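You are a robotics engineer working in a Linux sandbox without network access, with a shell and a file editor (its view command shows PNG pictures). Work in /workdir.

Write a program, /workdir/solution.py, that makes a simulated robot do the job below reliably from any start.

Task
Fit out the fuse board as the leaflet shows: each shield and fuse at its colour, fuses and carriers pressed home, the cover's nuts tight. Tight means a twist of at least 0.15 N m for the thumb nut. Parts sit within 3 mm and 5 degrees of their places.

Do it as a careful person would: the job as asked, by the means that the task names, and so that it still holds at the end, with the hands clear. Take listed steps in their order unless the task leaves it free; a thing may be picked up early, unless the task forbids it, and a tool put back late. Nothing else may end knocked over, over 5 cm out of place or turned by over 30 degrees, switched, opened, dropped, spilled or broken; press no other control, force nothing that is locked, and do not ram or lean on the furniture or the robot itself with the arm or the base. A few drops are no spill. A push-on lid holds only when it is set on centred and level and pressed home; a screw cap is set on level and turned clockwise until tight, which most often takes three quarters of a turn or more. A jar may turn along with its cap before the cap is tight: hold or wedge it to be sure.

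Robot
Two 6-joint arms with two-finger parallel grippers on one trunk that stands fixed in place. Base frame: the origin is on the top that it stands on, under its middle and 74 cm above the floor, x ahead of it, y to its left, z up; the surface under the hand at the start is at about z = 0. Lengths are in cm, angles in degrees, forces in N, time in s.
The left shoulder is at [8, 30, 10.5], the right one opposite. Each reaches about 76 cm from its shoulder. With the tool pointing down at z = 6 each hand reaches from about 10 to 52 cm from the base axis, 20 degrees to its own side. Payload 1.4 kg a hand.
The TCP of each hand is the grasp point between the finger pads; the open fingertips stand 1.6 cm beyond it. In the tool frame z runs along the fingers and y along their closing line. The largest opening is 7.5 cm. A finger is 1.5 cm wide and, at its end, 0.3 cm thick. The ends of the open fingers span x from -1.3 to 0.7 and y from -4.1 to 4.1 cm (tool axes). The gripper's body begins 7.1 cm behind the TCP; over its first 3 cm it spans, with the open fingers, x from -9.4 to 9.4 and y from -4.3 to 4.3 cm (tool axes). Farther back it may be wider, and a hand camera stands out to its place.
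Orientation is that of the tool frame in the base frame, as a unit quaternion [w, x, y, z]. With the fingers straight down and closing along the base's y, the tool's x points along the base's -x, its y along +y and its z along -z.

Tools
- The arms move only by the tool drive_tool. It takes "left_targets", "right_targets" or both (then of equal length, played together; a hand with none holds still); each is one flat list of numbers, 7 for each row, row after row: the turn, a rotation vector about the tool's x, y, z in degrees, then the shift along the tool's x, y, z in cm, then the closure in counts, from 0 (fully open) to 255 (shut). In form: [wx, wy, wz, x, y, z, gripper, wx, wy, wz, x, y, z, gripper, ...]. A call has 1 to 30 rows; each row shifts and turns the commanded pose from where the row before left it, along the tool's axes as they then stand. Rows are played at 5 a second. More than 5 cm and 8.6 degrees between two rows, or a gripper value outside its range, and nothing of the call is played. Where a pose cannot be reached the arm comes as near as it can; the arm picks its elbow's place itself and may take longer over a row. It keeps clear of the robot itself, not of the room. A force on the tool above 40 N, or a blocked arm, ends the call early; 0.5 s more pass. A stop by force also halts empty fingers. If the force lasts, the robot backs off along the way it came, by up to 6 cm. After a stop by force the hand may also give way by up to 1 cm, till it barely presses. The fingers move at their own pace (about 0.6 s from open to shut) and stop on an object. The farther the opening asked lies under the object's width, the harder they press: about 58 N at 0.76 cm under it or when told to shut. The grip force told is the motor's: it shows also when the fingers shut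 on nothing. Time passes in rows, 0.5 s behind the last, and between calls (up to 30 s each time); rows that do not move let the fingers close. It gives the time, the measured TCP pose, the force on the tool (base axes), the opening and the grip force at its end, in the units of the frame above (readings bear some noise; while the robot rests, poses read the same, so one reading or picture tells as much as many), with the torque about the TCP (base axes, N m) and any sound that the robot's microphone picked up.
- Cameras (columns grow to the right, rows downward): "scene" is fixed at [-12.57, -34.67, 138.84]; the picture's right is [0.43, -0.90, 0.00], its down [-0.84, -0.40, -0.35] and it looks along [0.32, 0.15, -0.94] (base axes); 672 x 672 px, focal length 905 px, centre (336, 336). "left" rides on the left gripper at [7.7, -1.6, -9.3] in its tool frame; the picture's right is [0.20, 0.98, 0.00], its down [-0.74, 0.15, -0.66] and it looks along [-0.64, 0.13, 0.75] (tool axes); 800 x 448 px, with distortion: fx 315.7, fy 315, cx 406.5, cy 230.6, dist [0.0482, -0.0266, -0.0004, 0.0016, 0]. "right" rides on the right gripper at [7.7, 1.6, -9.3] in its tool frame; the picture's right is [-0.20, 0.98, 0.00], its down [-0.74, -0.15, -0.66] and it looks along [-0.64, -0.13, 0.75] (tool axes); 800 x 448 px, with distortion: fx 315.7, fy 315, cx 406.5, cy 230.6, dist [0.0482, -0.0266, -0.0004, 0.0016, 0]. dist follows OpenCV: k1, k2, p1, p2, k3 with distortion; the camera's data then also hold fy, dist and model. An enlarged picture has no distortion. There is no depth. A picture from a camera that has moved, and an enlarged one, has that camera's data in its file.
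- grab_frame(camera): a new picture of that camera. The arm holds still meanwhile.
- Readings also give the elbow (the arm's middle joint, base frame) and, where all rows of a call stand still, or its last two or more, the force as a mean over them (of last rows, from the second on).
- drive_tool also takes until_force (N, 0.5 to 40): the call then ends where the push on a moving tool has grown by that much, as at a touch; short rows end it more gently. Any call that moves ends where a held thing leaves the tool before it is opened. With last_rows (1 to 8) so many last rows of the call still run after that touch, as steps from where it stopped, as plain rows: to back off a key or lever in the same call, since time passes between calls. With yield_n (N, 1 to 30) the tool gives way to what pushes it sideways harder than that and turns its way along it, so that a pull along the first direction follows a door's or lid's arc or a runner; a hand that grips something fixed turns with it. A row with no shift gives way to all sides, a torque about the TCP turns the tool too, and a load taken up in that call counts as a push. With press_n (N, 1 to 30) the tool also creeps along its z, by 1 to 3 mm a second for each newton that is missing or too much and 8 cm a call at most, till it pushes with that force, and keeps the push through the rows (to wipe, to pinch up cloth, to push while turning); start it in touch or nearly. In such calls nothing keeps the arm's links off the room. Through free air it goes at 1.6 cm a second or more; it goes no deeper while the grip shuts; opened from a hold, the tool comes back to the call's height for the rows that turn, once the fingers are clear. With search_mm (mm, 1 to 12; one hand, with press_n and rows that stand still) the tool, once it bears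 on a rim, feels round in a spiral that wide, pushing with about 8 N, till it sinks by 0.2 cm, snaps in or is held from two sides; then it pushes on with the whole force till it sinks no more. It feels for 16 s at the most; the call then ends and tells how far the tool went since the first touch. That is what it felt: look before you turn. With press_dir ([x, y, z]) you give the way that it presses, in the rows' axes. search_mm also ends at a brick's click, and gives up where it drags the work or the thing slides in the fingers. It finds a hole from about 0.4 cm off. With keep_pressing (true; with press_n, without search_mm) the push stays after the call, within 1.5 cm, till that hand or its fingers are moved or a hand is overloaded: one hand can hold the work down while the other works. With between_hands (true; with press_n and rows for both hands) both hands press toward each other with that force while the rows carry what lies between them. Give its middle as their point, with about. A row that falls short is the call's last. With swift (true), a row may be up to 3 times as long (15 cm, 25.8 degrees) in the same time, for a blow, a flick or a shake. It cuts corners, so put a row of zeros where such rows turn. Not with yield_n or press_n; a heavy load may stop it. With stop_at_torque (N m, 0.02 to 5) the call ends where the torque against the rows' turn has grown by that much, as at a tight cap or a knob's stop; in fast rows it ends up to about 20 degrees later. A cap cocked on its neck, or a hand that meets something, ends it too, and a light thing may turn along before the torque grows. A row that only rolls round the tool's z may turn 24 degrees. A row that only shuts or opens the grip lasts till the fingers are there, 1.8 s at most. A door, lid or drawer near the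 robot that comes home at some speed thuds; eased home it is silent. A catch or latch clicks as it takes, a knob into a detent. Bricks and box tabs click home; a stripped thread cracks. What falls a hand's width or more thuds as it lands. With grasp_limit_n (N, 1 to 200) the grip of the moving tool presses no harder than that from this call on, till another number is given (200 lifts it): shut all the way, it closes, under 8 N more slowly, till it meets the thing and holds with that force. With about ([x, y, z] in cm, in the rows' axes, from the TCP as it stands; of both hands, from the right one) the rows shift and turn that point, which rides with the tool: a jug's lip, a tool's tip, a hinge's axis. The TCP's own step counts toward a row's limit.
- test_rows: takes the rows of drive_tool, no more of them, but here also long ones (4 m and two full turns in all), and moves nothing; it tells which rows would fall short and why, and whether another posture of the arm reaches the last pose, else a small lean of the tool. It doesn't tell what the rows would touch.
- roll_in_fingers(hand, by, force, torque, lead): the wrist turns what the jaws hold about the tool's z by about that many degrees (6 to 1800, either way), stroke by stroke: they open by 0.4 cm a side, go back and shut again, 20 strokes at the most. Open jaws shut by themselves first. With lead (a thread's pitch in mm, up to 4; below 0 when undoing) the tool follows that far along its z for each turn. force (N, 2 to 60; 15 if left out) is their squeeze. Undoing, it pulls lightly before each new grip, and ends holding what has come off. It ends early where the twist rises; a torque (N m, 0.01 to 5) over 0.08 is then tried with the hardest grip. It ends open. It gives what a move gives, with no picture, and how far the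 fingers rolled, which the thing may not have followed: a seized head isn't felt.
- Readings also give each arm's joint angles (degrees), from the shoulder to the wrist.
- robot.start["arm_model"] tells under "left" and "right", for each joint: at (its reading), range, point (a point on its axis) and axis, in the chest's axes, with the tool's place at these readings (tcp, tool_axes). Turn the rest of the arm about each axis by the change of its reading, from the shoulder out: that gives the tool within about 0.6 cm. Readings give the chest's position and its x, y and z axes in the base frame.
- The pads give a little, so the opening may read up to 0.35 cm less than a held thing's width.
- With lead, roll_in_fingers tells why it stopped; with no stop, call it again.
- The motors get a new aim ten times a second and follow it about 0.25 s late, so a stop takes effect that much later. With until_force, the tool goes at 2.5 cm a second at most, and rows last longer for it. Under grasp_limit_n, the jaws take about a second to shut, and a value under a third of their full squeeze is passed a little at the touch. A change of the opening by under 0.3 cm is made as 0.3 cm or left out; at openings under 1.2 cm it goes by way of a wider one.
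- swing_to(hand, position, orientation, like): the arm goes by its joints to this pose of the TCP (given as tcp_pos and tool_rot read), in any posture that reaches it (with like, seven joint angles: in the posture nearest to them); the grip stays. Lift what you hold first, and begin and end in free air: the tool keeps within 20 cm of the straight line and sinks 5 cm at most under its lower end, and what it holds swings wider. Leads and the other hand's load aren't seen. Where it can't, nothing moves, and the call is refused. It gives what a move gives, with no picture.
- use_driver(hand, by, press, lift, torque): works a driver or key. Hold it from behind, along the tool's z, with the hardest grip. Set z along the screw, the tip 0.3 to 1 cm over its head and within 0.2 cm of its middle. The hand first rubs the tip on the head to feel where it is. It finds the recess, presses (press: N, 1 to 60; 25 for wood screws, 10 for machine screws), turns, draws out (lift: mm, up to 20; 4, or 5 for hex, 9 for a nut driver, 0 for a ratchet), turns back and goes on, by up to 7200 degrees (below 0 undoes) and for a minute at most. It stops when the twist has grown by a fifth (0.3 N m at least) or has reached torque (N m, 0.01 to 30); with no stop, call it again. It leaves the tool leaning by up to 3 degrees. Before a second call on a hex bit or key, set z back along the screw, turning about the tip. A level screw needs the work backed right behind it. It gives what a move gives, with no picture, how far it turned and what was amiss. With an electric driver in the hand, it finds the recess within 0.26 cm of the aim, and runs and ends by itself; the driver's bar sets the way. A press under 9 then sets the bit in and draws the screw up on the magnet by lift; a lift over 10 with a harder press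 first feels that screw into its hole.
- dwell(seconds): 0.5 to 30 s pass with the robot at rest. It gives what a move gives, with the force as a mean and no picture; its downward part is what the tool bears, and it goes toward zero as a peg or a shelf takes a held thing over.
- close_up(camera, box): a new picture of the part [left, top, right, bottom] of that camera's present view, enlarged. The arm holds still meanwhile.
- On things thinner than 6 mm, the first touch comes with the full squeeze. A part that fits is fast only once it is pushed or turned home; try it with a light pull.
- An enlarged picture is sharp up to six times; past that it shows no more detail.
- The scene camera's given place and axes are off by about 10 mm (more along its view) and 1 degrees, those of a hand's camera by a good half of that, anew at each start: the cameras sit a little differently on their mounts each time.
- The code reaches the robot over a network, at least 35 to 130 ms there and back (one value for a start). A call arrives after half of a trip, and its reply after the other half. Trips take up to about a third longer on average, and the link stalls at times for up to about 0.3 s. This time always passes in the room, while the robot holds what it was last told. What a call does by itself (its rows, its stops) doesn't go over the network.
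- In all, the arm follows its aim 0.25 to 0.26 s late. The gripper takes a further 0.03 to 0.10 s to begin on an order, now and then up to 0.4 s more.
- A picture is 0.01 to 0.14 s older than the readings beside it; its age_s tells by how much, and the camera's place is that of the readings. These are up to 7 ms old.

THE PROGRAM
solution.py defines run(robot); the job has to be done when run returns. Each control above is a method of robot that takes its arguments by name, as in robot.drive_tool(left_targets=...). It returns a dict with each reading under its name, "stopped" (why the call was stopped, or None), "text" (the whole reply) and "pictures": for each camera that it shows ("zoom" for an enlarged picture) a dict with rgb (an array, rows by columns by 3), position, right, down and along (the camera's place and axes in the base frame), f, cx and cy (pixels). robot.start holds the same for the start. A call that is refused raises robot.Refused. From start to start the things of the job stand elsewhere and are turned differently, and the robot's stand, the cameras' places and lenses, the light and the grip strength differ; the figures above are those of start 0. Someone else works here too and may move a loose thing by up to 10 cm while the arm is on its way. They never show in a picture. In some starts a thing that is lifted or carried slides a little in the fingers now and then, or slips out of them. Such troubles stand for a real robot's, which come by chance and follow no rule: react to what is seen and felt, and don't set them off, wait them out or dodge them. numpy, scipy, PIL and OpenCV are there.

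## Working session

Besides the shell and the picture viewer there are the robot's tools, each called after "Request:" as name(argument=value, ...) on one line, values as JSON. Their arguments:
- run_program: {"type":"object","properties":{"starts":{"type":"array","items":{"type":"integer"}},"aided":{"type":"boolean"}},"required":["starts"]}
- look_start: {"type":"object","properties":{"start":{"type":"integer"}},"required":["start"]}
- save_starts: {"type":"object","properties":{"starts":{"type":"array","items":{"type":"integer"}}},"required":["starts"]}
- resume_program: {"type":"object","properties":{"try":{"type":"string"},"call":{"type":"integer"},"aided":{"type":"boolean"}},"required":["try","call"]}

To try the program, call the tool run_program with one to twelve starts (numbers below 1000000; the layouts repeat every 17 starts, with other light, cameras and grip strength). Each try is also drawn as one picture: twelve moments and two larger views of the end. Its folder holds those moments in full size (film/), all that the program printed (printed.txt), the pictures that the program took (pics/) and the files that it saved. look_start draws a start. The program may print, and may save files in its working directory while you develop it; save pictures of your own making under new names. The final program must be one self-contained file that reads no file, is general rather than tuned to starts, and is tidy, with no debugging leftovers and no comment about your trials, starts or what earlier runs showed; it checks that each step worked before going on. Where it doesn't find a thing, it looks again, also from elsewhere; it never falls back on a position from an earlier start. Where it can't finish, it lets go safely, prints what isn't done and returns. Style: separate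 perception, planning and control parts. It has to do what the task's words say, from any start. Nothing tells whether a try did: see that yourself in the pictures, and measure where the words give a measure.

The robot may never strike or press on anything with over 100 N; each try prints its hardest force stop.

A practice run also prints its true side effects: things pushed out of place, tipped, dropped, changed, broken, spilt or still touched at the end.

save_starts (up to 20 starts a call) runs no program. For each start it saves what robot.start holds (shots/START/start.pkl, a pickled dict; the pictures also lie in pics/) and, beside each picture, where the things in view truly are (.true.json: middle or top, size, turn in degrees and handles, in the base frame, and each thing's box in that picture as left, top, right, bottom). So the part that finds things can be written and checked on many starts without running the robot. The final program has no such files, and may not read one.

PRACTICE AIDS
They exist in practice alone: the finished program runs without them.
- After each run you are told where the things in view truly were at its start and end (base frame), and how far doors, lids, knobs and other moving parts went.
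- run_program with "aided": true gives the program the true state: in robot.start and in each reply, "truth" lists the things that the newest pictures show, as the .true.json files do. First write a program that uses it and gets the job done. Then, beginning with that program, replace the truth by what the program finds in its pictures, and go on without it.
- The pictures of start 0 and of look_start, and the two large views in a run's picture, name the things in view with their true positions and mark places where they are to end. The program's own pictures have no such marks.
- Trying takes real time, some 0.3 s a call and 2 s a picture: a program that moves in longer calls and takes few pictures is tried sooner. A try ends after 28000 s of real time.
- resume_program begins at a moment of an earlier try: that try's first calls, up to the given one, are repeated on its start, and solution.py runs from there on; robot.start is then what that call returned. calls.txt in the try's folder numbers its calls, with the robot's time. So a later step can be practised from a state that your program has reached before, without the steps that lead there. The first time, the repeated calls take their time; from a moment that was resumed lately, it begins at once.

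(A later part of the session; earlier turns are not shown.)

```bash
cd /workdir && ls && wc -l src/*
```

```text
build.py
dev
lint.py
mont.py
pics
runs
shots
solution.py
src
start0
v
   19 src/00_head.py
  156 src/10_geometry.py
   84 src/20_shape.py
  199 src/22_things.py
   82 src/24_kinematics.py
  174 src/30_vision.py
   83 src/32_calibration.py
  145 src/34_detect.py
  123 src/36_world.py
  114 src/38_scout.py
  300 src/40_planning.py
  183 src/50_control.py
  210 src/60_job.py
 1872 total
```

View /workdir/v/a.png

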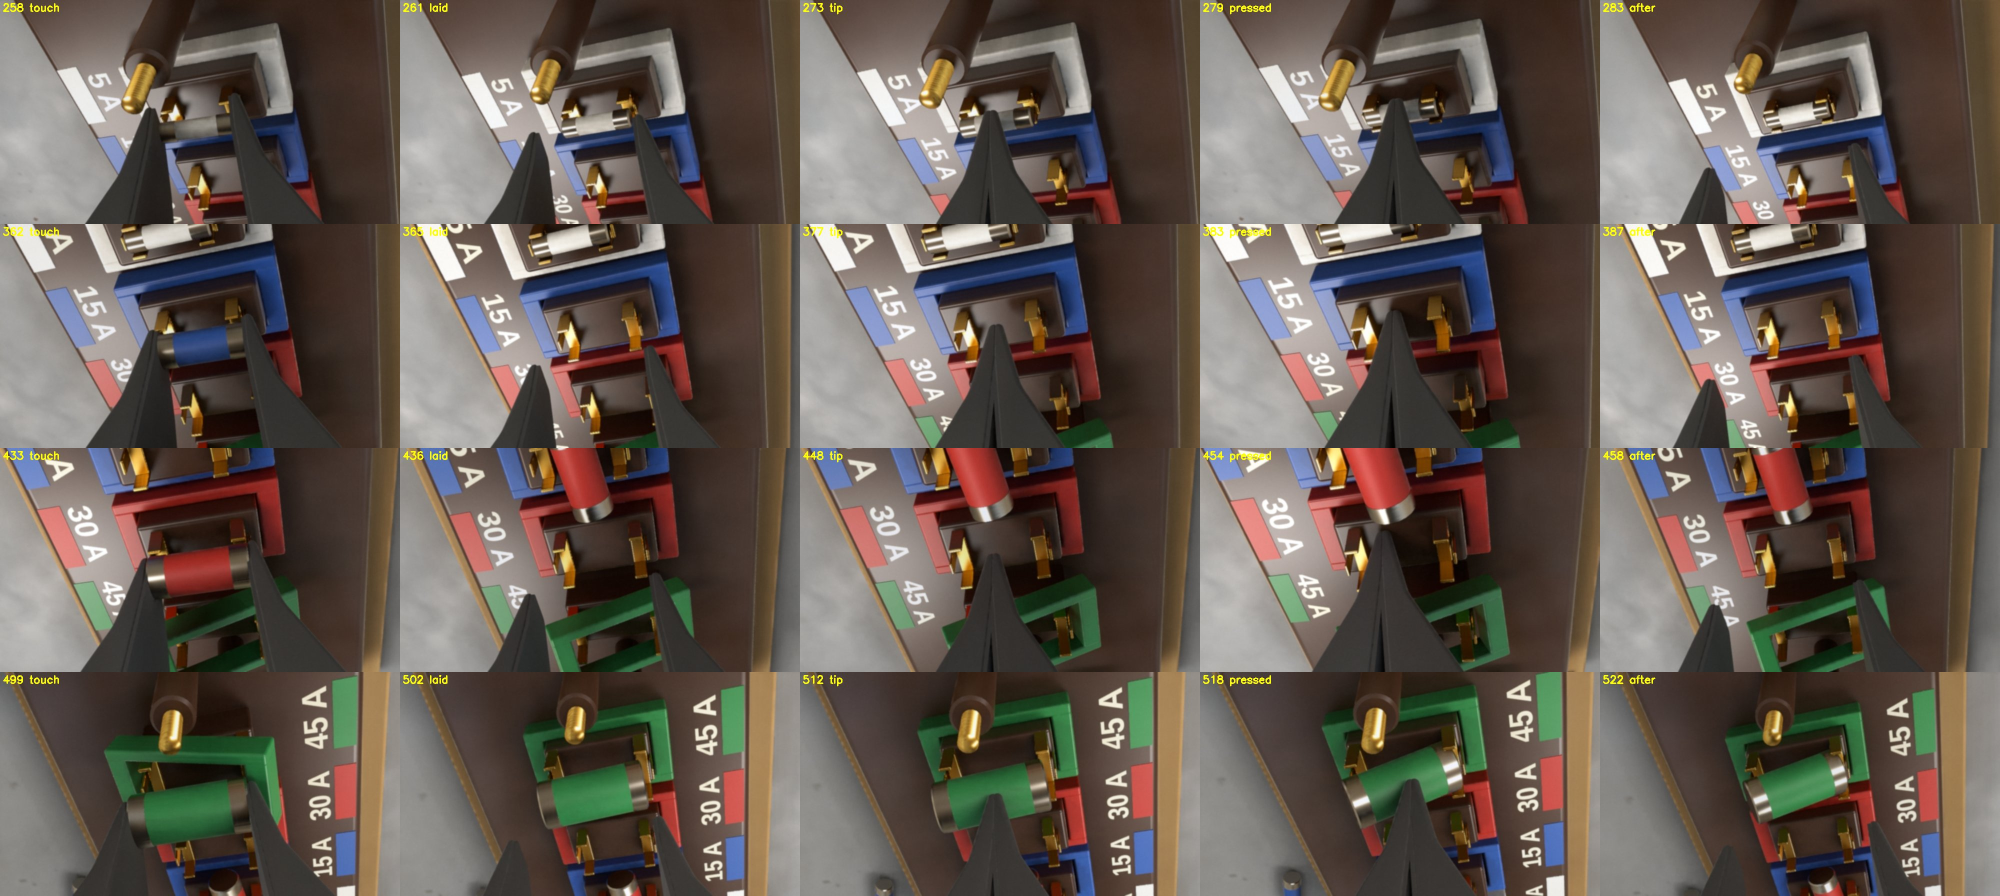

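```bash
cd /workdir && cat src/00_head.py src/10_geometry.py src/20_shape.py src/22_things.py
```

```text
"""Fits out the fuse board: shields, fuses, carriers, cover and thumb nuts, in the leaflet's order.

The file has five parts: geometry, models, perception, planning and control, followed by the job
that ties them together. Lengths are in cm, angles in degrees, forces in N and torques in N m.
"""
import itertools
import math
from collections import namedtuple
from functools import lru_cache

import cv2
import numpy as np
from scipy.spatial import ConvexHull
from scipy.spatial.transform import Rotation


class Setback(Exception):
    """A step didn't work out."""


# ======================================================================================
# Geometry
# ======================================================================================

X, Y, Z = np.eye(3)
DOWN = np.diag([-1.0, 1.0, -1.0])


def unit(v):
    v = np.asarray(v, float)
    return v / np.maximum(np.linalg.norm(v, axis=-1, keepdims=True), 1e-9)


def dot(a, b):
    return (a * b).sum(-1)


def norm(v):
    return float(np.linalg.norm(v))


def wrap(angle, period=360):
    return (angle + period / 2) % period - period / 2


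def bearing(v):
    return math.degrees(math.atan2(v[1], v[0]))


def turn(vector):
    """Rotation matrix of a rotation vector."""
    return cv2.Rodrigues(np.radians(np.asarray(vector, float)))[0]


def turn_of(rotation):
    """Rotation vector of a rotation matrix."""
    return np.degrees(Rotation.from_matrix(rotation).as_rotvec())


def squared_up(rotation):
    u, _, v = np.linalg.svd(rotation)
    return u @ v


def frame(place=(0, 0, 0), rotation=None):
    pose = np.eye(4)
    pose[:3, 3] = place
    if rotation is not None:
        pose[:3, :3] = rotation
    return pose


def upright(place, yaw):
    return frame(place, turn(Z * yaw))


def inverse(pose):
    return frame(-pose[:3, :3].T @ pose[:3, 3], pose[:3, :3].T)


def carry(pose, points):
    return np.asarray(points, float) @ pose[:3, :3].T + pose[:3, 3]


def shifted(pose, shift):
    return frame(pose[:3, 3] + shift, pose[:3, :3])


def raised(pose, height):
    return shifted(pose, Z * height)


def stepped(pose, step):
    """The pose after a shift and a turn (six numbers) along its own axes."""
    return pose @ frame(step[:3], turn(step[3:]))


def step_between(first, second):
    change = inverse(first) @ second
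    return np.r_[change[:3, 3], turn_of(change[:3, :3])]


def blend(first, second, share):
    return stepped(first, step_between(first, second) * share)


def tool_turn(yaw, pitch=0, roll=0):
    """Fingers down, turned by yaw, then leant about the closing line (pitch) and across it (roll)."""
    return turn(Z * yaw) @ DOWN @ turn(Y * pitch) @ turn(X * roll)


class Solid:
    """A convex body, given by its corners and by the planes of its faces."""

    def __init__(self, corners, planes=None):
        self.corners = np.asarray(corners, float)
        if planes is None:
            planes = np.unique(ConvexHull(self.corners).equations.round(6), axis=0)
        self.planes = planes
        self.middle = self.corners.mean(0)
        self.radius = np.linalg.norm(self.corners - self.middle, axis=1).max()

    @classmethod
    def box(cls, low, high):
        planes = np.c_[np.vstack([np.eye(3), -np.eye(3)]), np.r_[-np.array(high), low]]
        return cls(list(itertools.product(*zip(low, high))), planes)

    @classmethod
    def rod(cls, start, end, radius):
        rim = radius * circle(np.subtract(end, start), 12)
        return cls(np.vstack([rim + start, rim + end]))

    def at(self, pose):
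        normals = self.planes[:, :3] @ pose[:3, :3].T
        return Solid(carry(pose, self.corners), np.c_[normals, self.planes[:, 3] - normals @ pose[:3, 3]])

    def depths(self, points):
        """How far points lie outside the body; negative inside."""
        return (points @ self.planes[:, :3].T + self.planes[:, 3]).max(1)

    def hides(self, eye, points, grow=0.0):
        """Whether the body, grown a little, lies between the eye and each point."""
        room = grow - self.planes[:, 3] - self.planes[:, :3] @ eye
        rate = (points - eye) @ self.planes[:, :3].T
        rate[rate == 0] = 1e-12
        share = room / rate
        enter = np.where(rate < 0, share, 0).max(1)
        leave = np.where(rate > 0, share, 1).min(1)
        return enter < np.minimum(leave, 1)


def circle(axis, count):
    """Unit vectors spread evenly round an axis."""
    axis = unit(axis)
    first = unit(np.cross(axis, (0.6, 0.48, 0.64)))
    angles = np.arange(count)[:, None] * 2 * np.pi / count
    return first * np.cos(angles) + np.cross(axis, first) * np.sin(angles)


def hidden(solids, eye, points, grow=0.0):
    covered = np.zeros(len(points), bool)
    for solid in solids:
        covered |= solid.hides(eye, points, grow)
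    return covered


def clearance(points, solids, enough=3.0):
    """The least distance from points to bodies, as far as it is under enough."""
    least = enough
    for solid in solids:
        near = points[np.abs(points - solid.middle).max(1) < solid.radius + enough]
        if len(near):
            least = min(least, solid.depths(near).min())
    return least


# ======================================================================================
# Models: the shapes of the things and of the hand, and the arm's kinematics
# ======================================================================================

ANY = (0, 0, 0)
EDGE, PAINT, FLANK = 0, 1, 2
Outline = namedtuple("Outline", "index points outward")


class Shape:
    """A thing as a camera sees it: samples along its edges, and the bodies that it is made of.

    A sample knows the normals of the two faces that meet in it, how round the edge is there, and
    which way the colour changes from the outside to the inside (ANY where that isn't known).
    """

    def __init__(self):
        self.solids = []
        self.table = np.zeros((0, 18))

    def add(self, points, along, face, side, radius, style, step, weight=1.0):
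        parts = [(along, 3), (face, 3), (side, 3), (unit(step), 3), (radius, 1), (style, 1), (weight, 1)]
        columns = [np.broadcast_to(np.asarray(value, float), (len(points), width)) for value, width in parts]
        self.table = np.vstack([self.table, np.hstack([points] + columns)])
        self.points, self.along, self.face, self.side, self.step = np.split(self.table[:, :15], 5, axis=1)
        self.radius, self.style, self.weight = self.table[:, 15:].T

    def edge(self, start, end, face, side, count, step, radius=0.0, style=EDGE, weight=1.0):
        along = unit(np.subtract(end, start))
        points = np.linspace(start + along * 0.1, end - along * 0.1, count)
        self.add(points, along, face, side, radius, style, step, weight)

    def patch(self, low, high, z, counts, step, facing=1):
        """A level rectangle that is painted on a face or, facing inward (-1), cut out of it."""
        for y, side in ((low[1], -Y), (high[1], Y)):
            self.edge((low[0], y, z), (high[0], y, z), Z, side * facing, counts[0], step, style=PAINT)
        for x, side in ((low[0], -X), (high[0], X)):
            self.edge((x, low[1], z), (x, high[1], z), Z, side * facing, counts[1], step, style=PAINT)

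    def box(self, low, high, counts, step, radius=0.0, foot=True, solid=True, weight=1.0):
        low, high = np.array(low, float), np.array(high, float)
        if solid:
            self.solids.append(Solid.box(low + 0.25 * radius, high - 0.25 * radius))
        half, axes = (high - low) / 2 - radius, np.eye(3)
        for k, first, second in itertools.product(range(3), (-1, 1), (-1, 1)):
            face, side = axes[(k + 1) % 3] * first, axes[(k + 2) % 3] * second
            if counts[k] and (foot or (face + side)[2] >= 0):
                middle, reach = (low + high) / 2 + (face + side) * half, axes[k] * half
                self.edge(middle - reach, middle + reach, face, side, counts[k], step, radius, EDGE, weight)

    def rim(self, centre, axis, size, count, step, radius=0.0, style=EDGE, facing=1, weight=1.0):
        spokes = circle(axis, count)
        points = centre + spokes * (size - radius * facing) - axis * radius
        self.add(points, np.cross(axis, spokes), axis, spokes * facing, radius, style, step, weight)

    def band(self, centre, axis, size, count, step):
        """A line round a rod where its colour changes."""
        spokes = circle(axis, count)
        self.add(centre + spokes * size, np.cross(axis, spokes), spokes, axis, 0, PAINT, step)

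    def rod(self, start, end, size, count, step, weight=1.0):
        self.edge(start, end, ANY, ANY, count, step, size, FLANK, weight)
        self.edge(end, start, ANY, ANY, count, step, size, FLANK, weight)
        self.solids.append(Solid.rod(start, end, size))

    def outline(self, eye):
        """The samples that show as a contour from an eye, given in the shape's own frame."""
        sight = unit(eye - self.points)
        on_face, on_side = dot(sight, self.face), dot(sight, self.side)
        outward = unit(np.cross(self.along, sight))
        lean = np.where(self.style == PAINT, dot(outward, self.side), dot(outward, self.face + self.side))
        outward *= np.where((self.style != FLANK) & (lean < 0), -1, 1)[:, None]
        back = sight - self.along * dot(sight, self.along)[:, None]
        share = np.clip(self.radius / norm(eye) / np.maximum(np.linalg.norm(back, axis=1), 0.05), 0, 0.9)[:, None]
        points = self.points + self.radius[:, None] * (outward * np.sqrt(1 - share ** 2) + unit(back) * share)
        contour = (np.maximum(on_face, on_side) > 0.05) & (np.minimum(on_face, on_side) <= 0)
        index = np.flatnonzero(np.select([self.style == EDGE, self.style == PAINT], [contour, on_face > 0.1], True))
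        index = index[~hidden(self.solids, eye, points[index] + outward[index] * 0.03, -0.02)]
        return Outline(index, points[index], outward[index])

    def bodies(self, pose):
        return [solid.at(pose) for solid in self.solids]


COLOURS = ("white", "blue", "red", "green")
TINTS = {"white": (1, 1, 1), "blue": (-0.5, -0.3, 0.8), "red": (0.8, -0.45, -0.4), "green": (-0.6, 0.7, -0.3),
         "cream": (0.6, 0.55, -0.3), "brass": (0.5, 0.1, -0.85), "wood": (0.5, 0.0, -0.85), "dark": (-1, -1, -1)}

# The board's frame: the origin on the table under the middle of the slots, x from white to green.
SLOT_PITCH = 3.4
BOARD_TOP = 4.2
PEDESTAL_TOP = 5.9
STUD_X = 8.3
PILLAR_TOP = 8.63
STUD_TOP = 10.14
CLIP_FLOOR = 6.05
CARRIER_LEVEL = 6.8
COVER_LEVEL = 8.05
NUT_LEVEL = 9.5

SHIELD_HALF = np.array([1.45, 2.65, 0.5])
CARRIER_HALF = np.array([1.36, 2.3, 1.59])
COVER_HALF = np.array([9.6, 3.42, 2.6])
NUT_HALF = np.array([1.05, 1.05, 0.7])
REST_HALF = np.array([7.5, 2.8, 1.15])
FUSE_SIZES = {"white": (0.3175, 1.15), "blue": (0.52, 1.3), "red": (0.635, 1.45), "green": (0.835, 1.75)}


def slot_x(slot):
    return (slot - 1.5) * SLOT_PITCH


def board_shape():
    shape = Shape()
    for slot, step in enumerate([(1, 1, 1), (-0.1, 0.35, 0.93), (1, 0, 0), (-0.2, 0.95, 0.2)]):
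        x = slot_x(slot)
        shape.patch((x - 1.3, -5.52), (x + 1.3, -4.71), BOARD_TOP + 0.02, (12, 4), step)
        shape.box((x - 1, -1.9, BOARD_TOP - 1), (x + 1, 1.9, PEDESTAL_TOP), (5, 8, 0), ANY, 0.2, False, weight=0.3)
    shape.box((-12.11, -7.5, 0.1), (16.93, 7.5, 1.14), (40, 24, 2), (0.3, -0.2, -0.9), 0.15)
    shape.box((-10.18, -5.76, 1.14), (14.96, 5.76, BOARD_TOP), (40, 20, 4), (-1, -0.9, -0.6), 0.46)
    shape.box((10.9, -3, BOARD_TOP), (13.9, 3, 5.11), (8, 16, 2), (1, 1, 0.8), 0.12)
    shape.box((11.8, -1.79, 5.11), (12.97, -0.44, 6.14), (4, 4, 2), (0, -1, -0.8), 0.15)
    for x in (-STUD_X, STUD_X):
        shape.rod((x, 0, BOARD_TOP), (x, 0, PILLAR_TOP), 0.56, 10, ANY)
        shape.rim((x, 0, PILLAR_TOP), Z, 0.56, 16, ANY, 0.05)
        shape.rod((x, 0, PILLAR_TOP), (x, 0, STUD_TOP - 0.1), 0.25, 6, ANY)
    return shape


def shield_shape(colour):
    shape, step = Shape(), TINTS[colour]
    (width, length, height), inner_width, inner_length, radius = SHIELD_HALF, 1.07, 1.97, 0.08
    shape.box(-SHIELD_HALF, SHIELD_HALF, (12, 20, 4), step, radius, solid=False)
    for sign in (-1, 1):
        xs, ys = sorted((sign * inner_width, sign * width)), sorted((sign * inner_length, sign * length))
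        shape.solids.append(Solid.box((xs[0], -length, -height), (xs[1], length, height)))
        shape.solids.append(Solid.box((-width, ys[0], -height), (width, ys[1], height)))
        x, y = sign * (inner_width + radius), sign * (inner_length + radius)
        for up in (-1, 1):
            z = up * (height - radius)
            shape.edge((x, -inner_length, z), (x, inner_length, z), Z * up, -X * sign, 14, step, radius)
            shape.edge((-inner_width, y, z), (inner_width, y, z), Z * up, -Y * sign, 8, step, radius)
    return shape


def fuse_shape(colour):
    shape, step = Shape(), TINTS[colour]
    radius, length = FUSE_SIZES[colour]
    body = length - 0.5
    shape.rod(-Y * body, Y * body, radius - 0.02, 14, step)
    for way in (-Y, Y):
        shape.rod(way * body, way * length, radius, 3, ANY, 0.5)
        shape.rim(way * length, way, radius, 24, ANY, 0.05, weight=0.5)
        shape.band(way * body, way, radius, 28, step)
    return shape


def carrier_shape():
    shape = Shape()
    shape.box(-CARRIER_HALF, CARRIER_HALF, (12, 20, 14), TINTS["cream"], 0.08)
    return shape


def cover_shape():
    """The cover is clear; its dark frame, its handle and its holes show."""
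    shape, step, top = Shape(), (-0.3, -0.68, -0.68), 0.75
    length, width, height = COVER_HALF
    shape.patch((-length, -width), (length, width), top, (40, 14), step)
    shape.patch((0.6 - length, 0.55 - width), (length - 0.6, width - 0.55), top, (36, 12), step, -1)
    shape.box((-2.46, -0.58, top + 0.05), (2.46, 0.58, height), (14, 4, 4), step, 0.2)
    for x in (-STUD_X, STUD_X):
        shape.rim(np.array([x, 0, top]), Z, 0.32, 12, TINTS["dark"], style=PAINT, weight=0.5)
    return shape


def nut_shape():
    shape, step = Shape(), TINTS["brass"]
    radius, _, height = NUT_HALF
    shape.rod(-Z * 0.16, Z * height, radius, 6, step)
    shape.rim(Z * height, Z, radius, 36, step, 0.02)
    shape.rim(-Z * 0.16, -Z, radius, 36, step, 0.02)
    shape.rim(Z * height, Z, 0.27, 20, TINTS["dark"], style=PAINT)
    return shape


def rest_shape():
    shape = Shape()
    length, width, height = REST_HALF
    shape.box(-REST_HALF, (length, width, 1.1 - height), (30, 12, 2), TINTS["wood"], 0.1)
    return shape


def leaflet_shape():
    """The leaflet stands like a tent; its printed face looks along -y."""
    shape = Shape()
    half, foot, top = 21.0, 9.65, np.array([0, 3.6, 26.5])
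    low, rise = np.array([0, -foot, 0]), unit(top + Y * foot)
    facing = np.cross(X, rise)
    shape.edge(low - X * half, low + X * half, facing, -rise, 60, (1, 1, 0.7), style=PAINT)
    for side in (-X, X):
        shape.edge(low + side * half, low + side * half + rise * 16, facing, side, 20, (1, 1, 0.7), style=PAINT)
    shape.solids.append(Solid([corner + side * half for corner in (low, top, Y * foot) for side in (-X, X)]))
    return shape


class Kind:
    """One sort of thing: its shape, its colour, and how high its middle is when it lies on the table."""

    def __init__(self, family, colour, shape, half, count=1):
        self.family, self.colour, self.shape, self.half, self.count = family, colour, shape, np.array(half), count
        self.name = "%s %s" % (colour, family) if family in ("shield", "fuse") else family
        self.height = 0.0 if family in ("board", "leaflet") else self.half[2]
        self.depth_doubt = 0.6 if family in ("fuse", "nut") else 0    # the height of small things can't be told so well
        self.solids = shape.solids if family in ("board", "leaflet", "shield") else [Solid.box(-self.half, self.half)]


BOARD = Kind("board", "brown", board_shape(), (14.5, 7.5, 5))
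LEAFLET = Kind("leaflet", "white", leaflet_shape(), (21, 9.65, 13))
REST = Kind("rest", "wood", rest_shape(), REST_HALF)
SHIELDS = [Kind("shield", colour, shield_shape(colour), SHIELD_HALF) for colour in COLOURS]
FUSES = [Kind("fuse", colour, fuse_shape(colour), np.array(FUSE_SIZES[colour])[[0, 1, 0]]) for colour in COLOURS]
CARRIER = Kind("carrier", "cream", carrier_shape(), CARRIER_HALF, 4)
COVER = Kind("cover", "dark", cover_shape(), COVER_HALF)
NUT = Kind("nut", "brass", nut_shape(), NUT_HALF, 2)
LOOSE = [REST, COVER, CARRIER, *SHIELDS, NUT, *FUSES]


# A finger in the tool frame, from its tip back: z, x of its front edge, x of its back edge, thickness.
FINGER = np.array([(1.62, 0.71, -0.65, 0.3), (-1.19, 0.7, -2.85, 0.77), (-4.5, 0.76, -5.4, 2.13),
                   (-7.1, 0.76, -7.4, 2.13)])
FINGERTIP = FINGER[0, 0]
WIDEST = 7.5


@lru_cache(64)
def finger_shape(opening):
    shape, step = Shape(), TINTS["dark"]
    for sign in (-1, 1):
        def at(x, thickness, z):
            return np.array([x, sign * (opening / 2 + thickness), z])

        inward = -Y * sign
        shape.edge(at(0.71, 0, 1.4), at(0.65, 0, -1), inward, X, 12, step)
        shape.edge(at(0.45, 0, 1.6), at(-0.8, 0, 1.43), inward, Z, 8, step)
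        shape.edge(at(-0.8, 0, 1.38), at(-5.03, 0.17, -4), inward, unit((-1, 0, 0.6)), 30, step)
        shape.edge(at(0.7, 0.32, 1.4), at(0.72, 0.77, -1.19), unit((0, sign, 0.2)), X, 16, step)
        shape.edge(at(0.72, 0.77, -1.19), at(0.76, 2.13, -4.5), unit((0, sign, 0.4)), X, 16, step)
    return shape


@lru_cache(64)
def hand_solids(opening):
    """The fingers and the gripper's body in the tool frame, for what they hide from a camera."""
    solids = [Solid.box((-9.4, -4.3, -22), (1.0, 4.3, -7.1))]
    for sign, pair in itertools.product((-1, 1), zip(FINGER, FINGER[1:])):
        solids.append(Solid([(x, sign * (opening / 2 + out), z) for z, front, back, thickness in pair
                             for x in (front, back) for out in (0, thickness)]))
    return solids


@lru_cache(64)
def finger_points(opening):
    """Points on the fingers' surface, close together near the tips."""
    points = []
    for z in (FINGERTIP, 1.2, 0.7, 0.1, -0.5, -1.2, -2, -3, -4, -5, -6):
        front, back, thickness = (np.interp(-z, -FINGER[:, 0], FINGER[:, k]) for k in (1, 2, 3))
        points += [(x, sign * (opening / 2 + out), z) for x in np.linspace(back, front, 3 + int((front - back) / 0.9))
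                   for out in (0, thickness) for sign in (-1, 1)]
    return np.array(points)


def grid(*ranges):
    return np.array(list(itertools.product(*ranges)), float)


def body_points(camera):
    """Points on the gripper's body and on the camera that rides at the given place."""
    body = grid(np.linspace(-9.4, 0.8, 7), np.linspace(-4.3, 4.3, 6), (-7.1, -10))
    wrist = grid((-8.4, -4.4, -0.4), (-4, 0, 4), (-14, -18, -22, -26))
    lens = grid((-1.7, 0, 1.7), (-1.7, 0, 1.7), (-2, 0, 2)) + camera
    return np.vstack([body, wrist, lens, np.linspace((0, 0, -12), camera, 6)])
```

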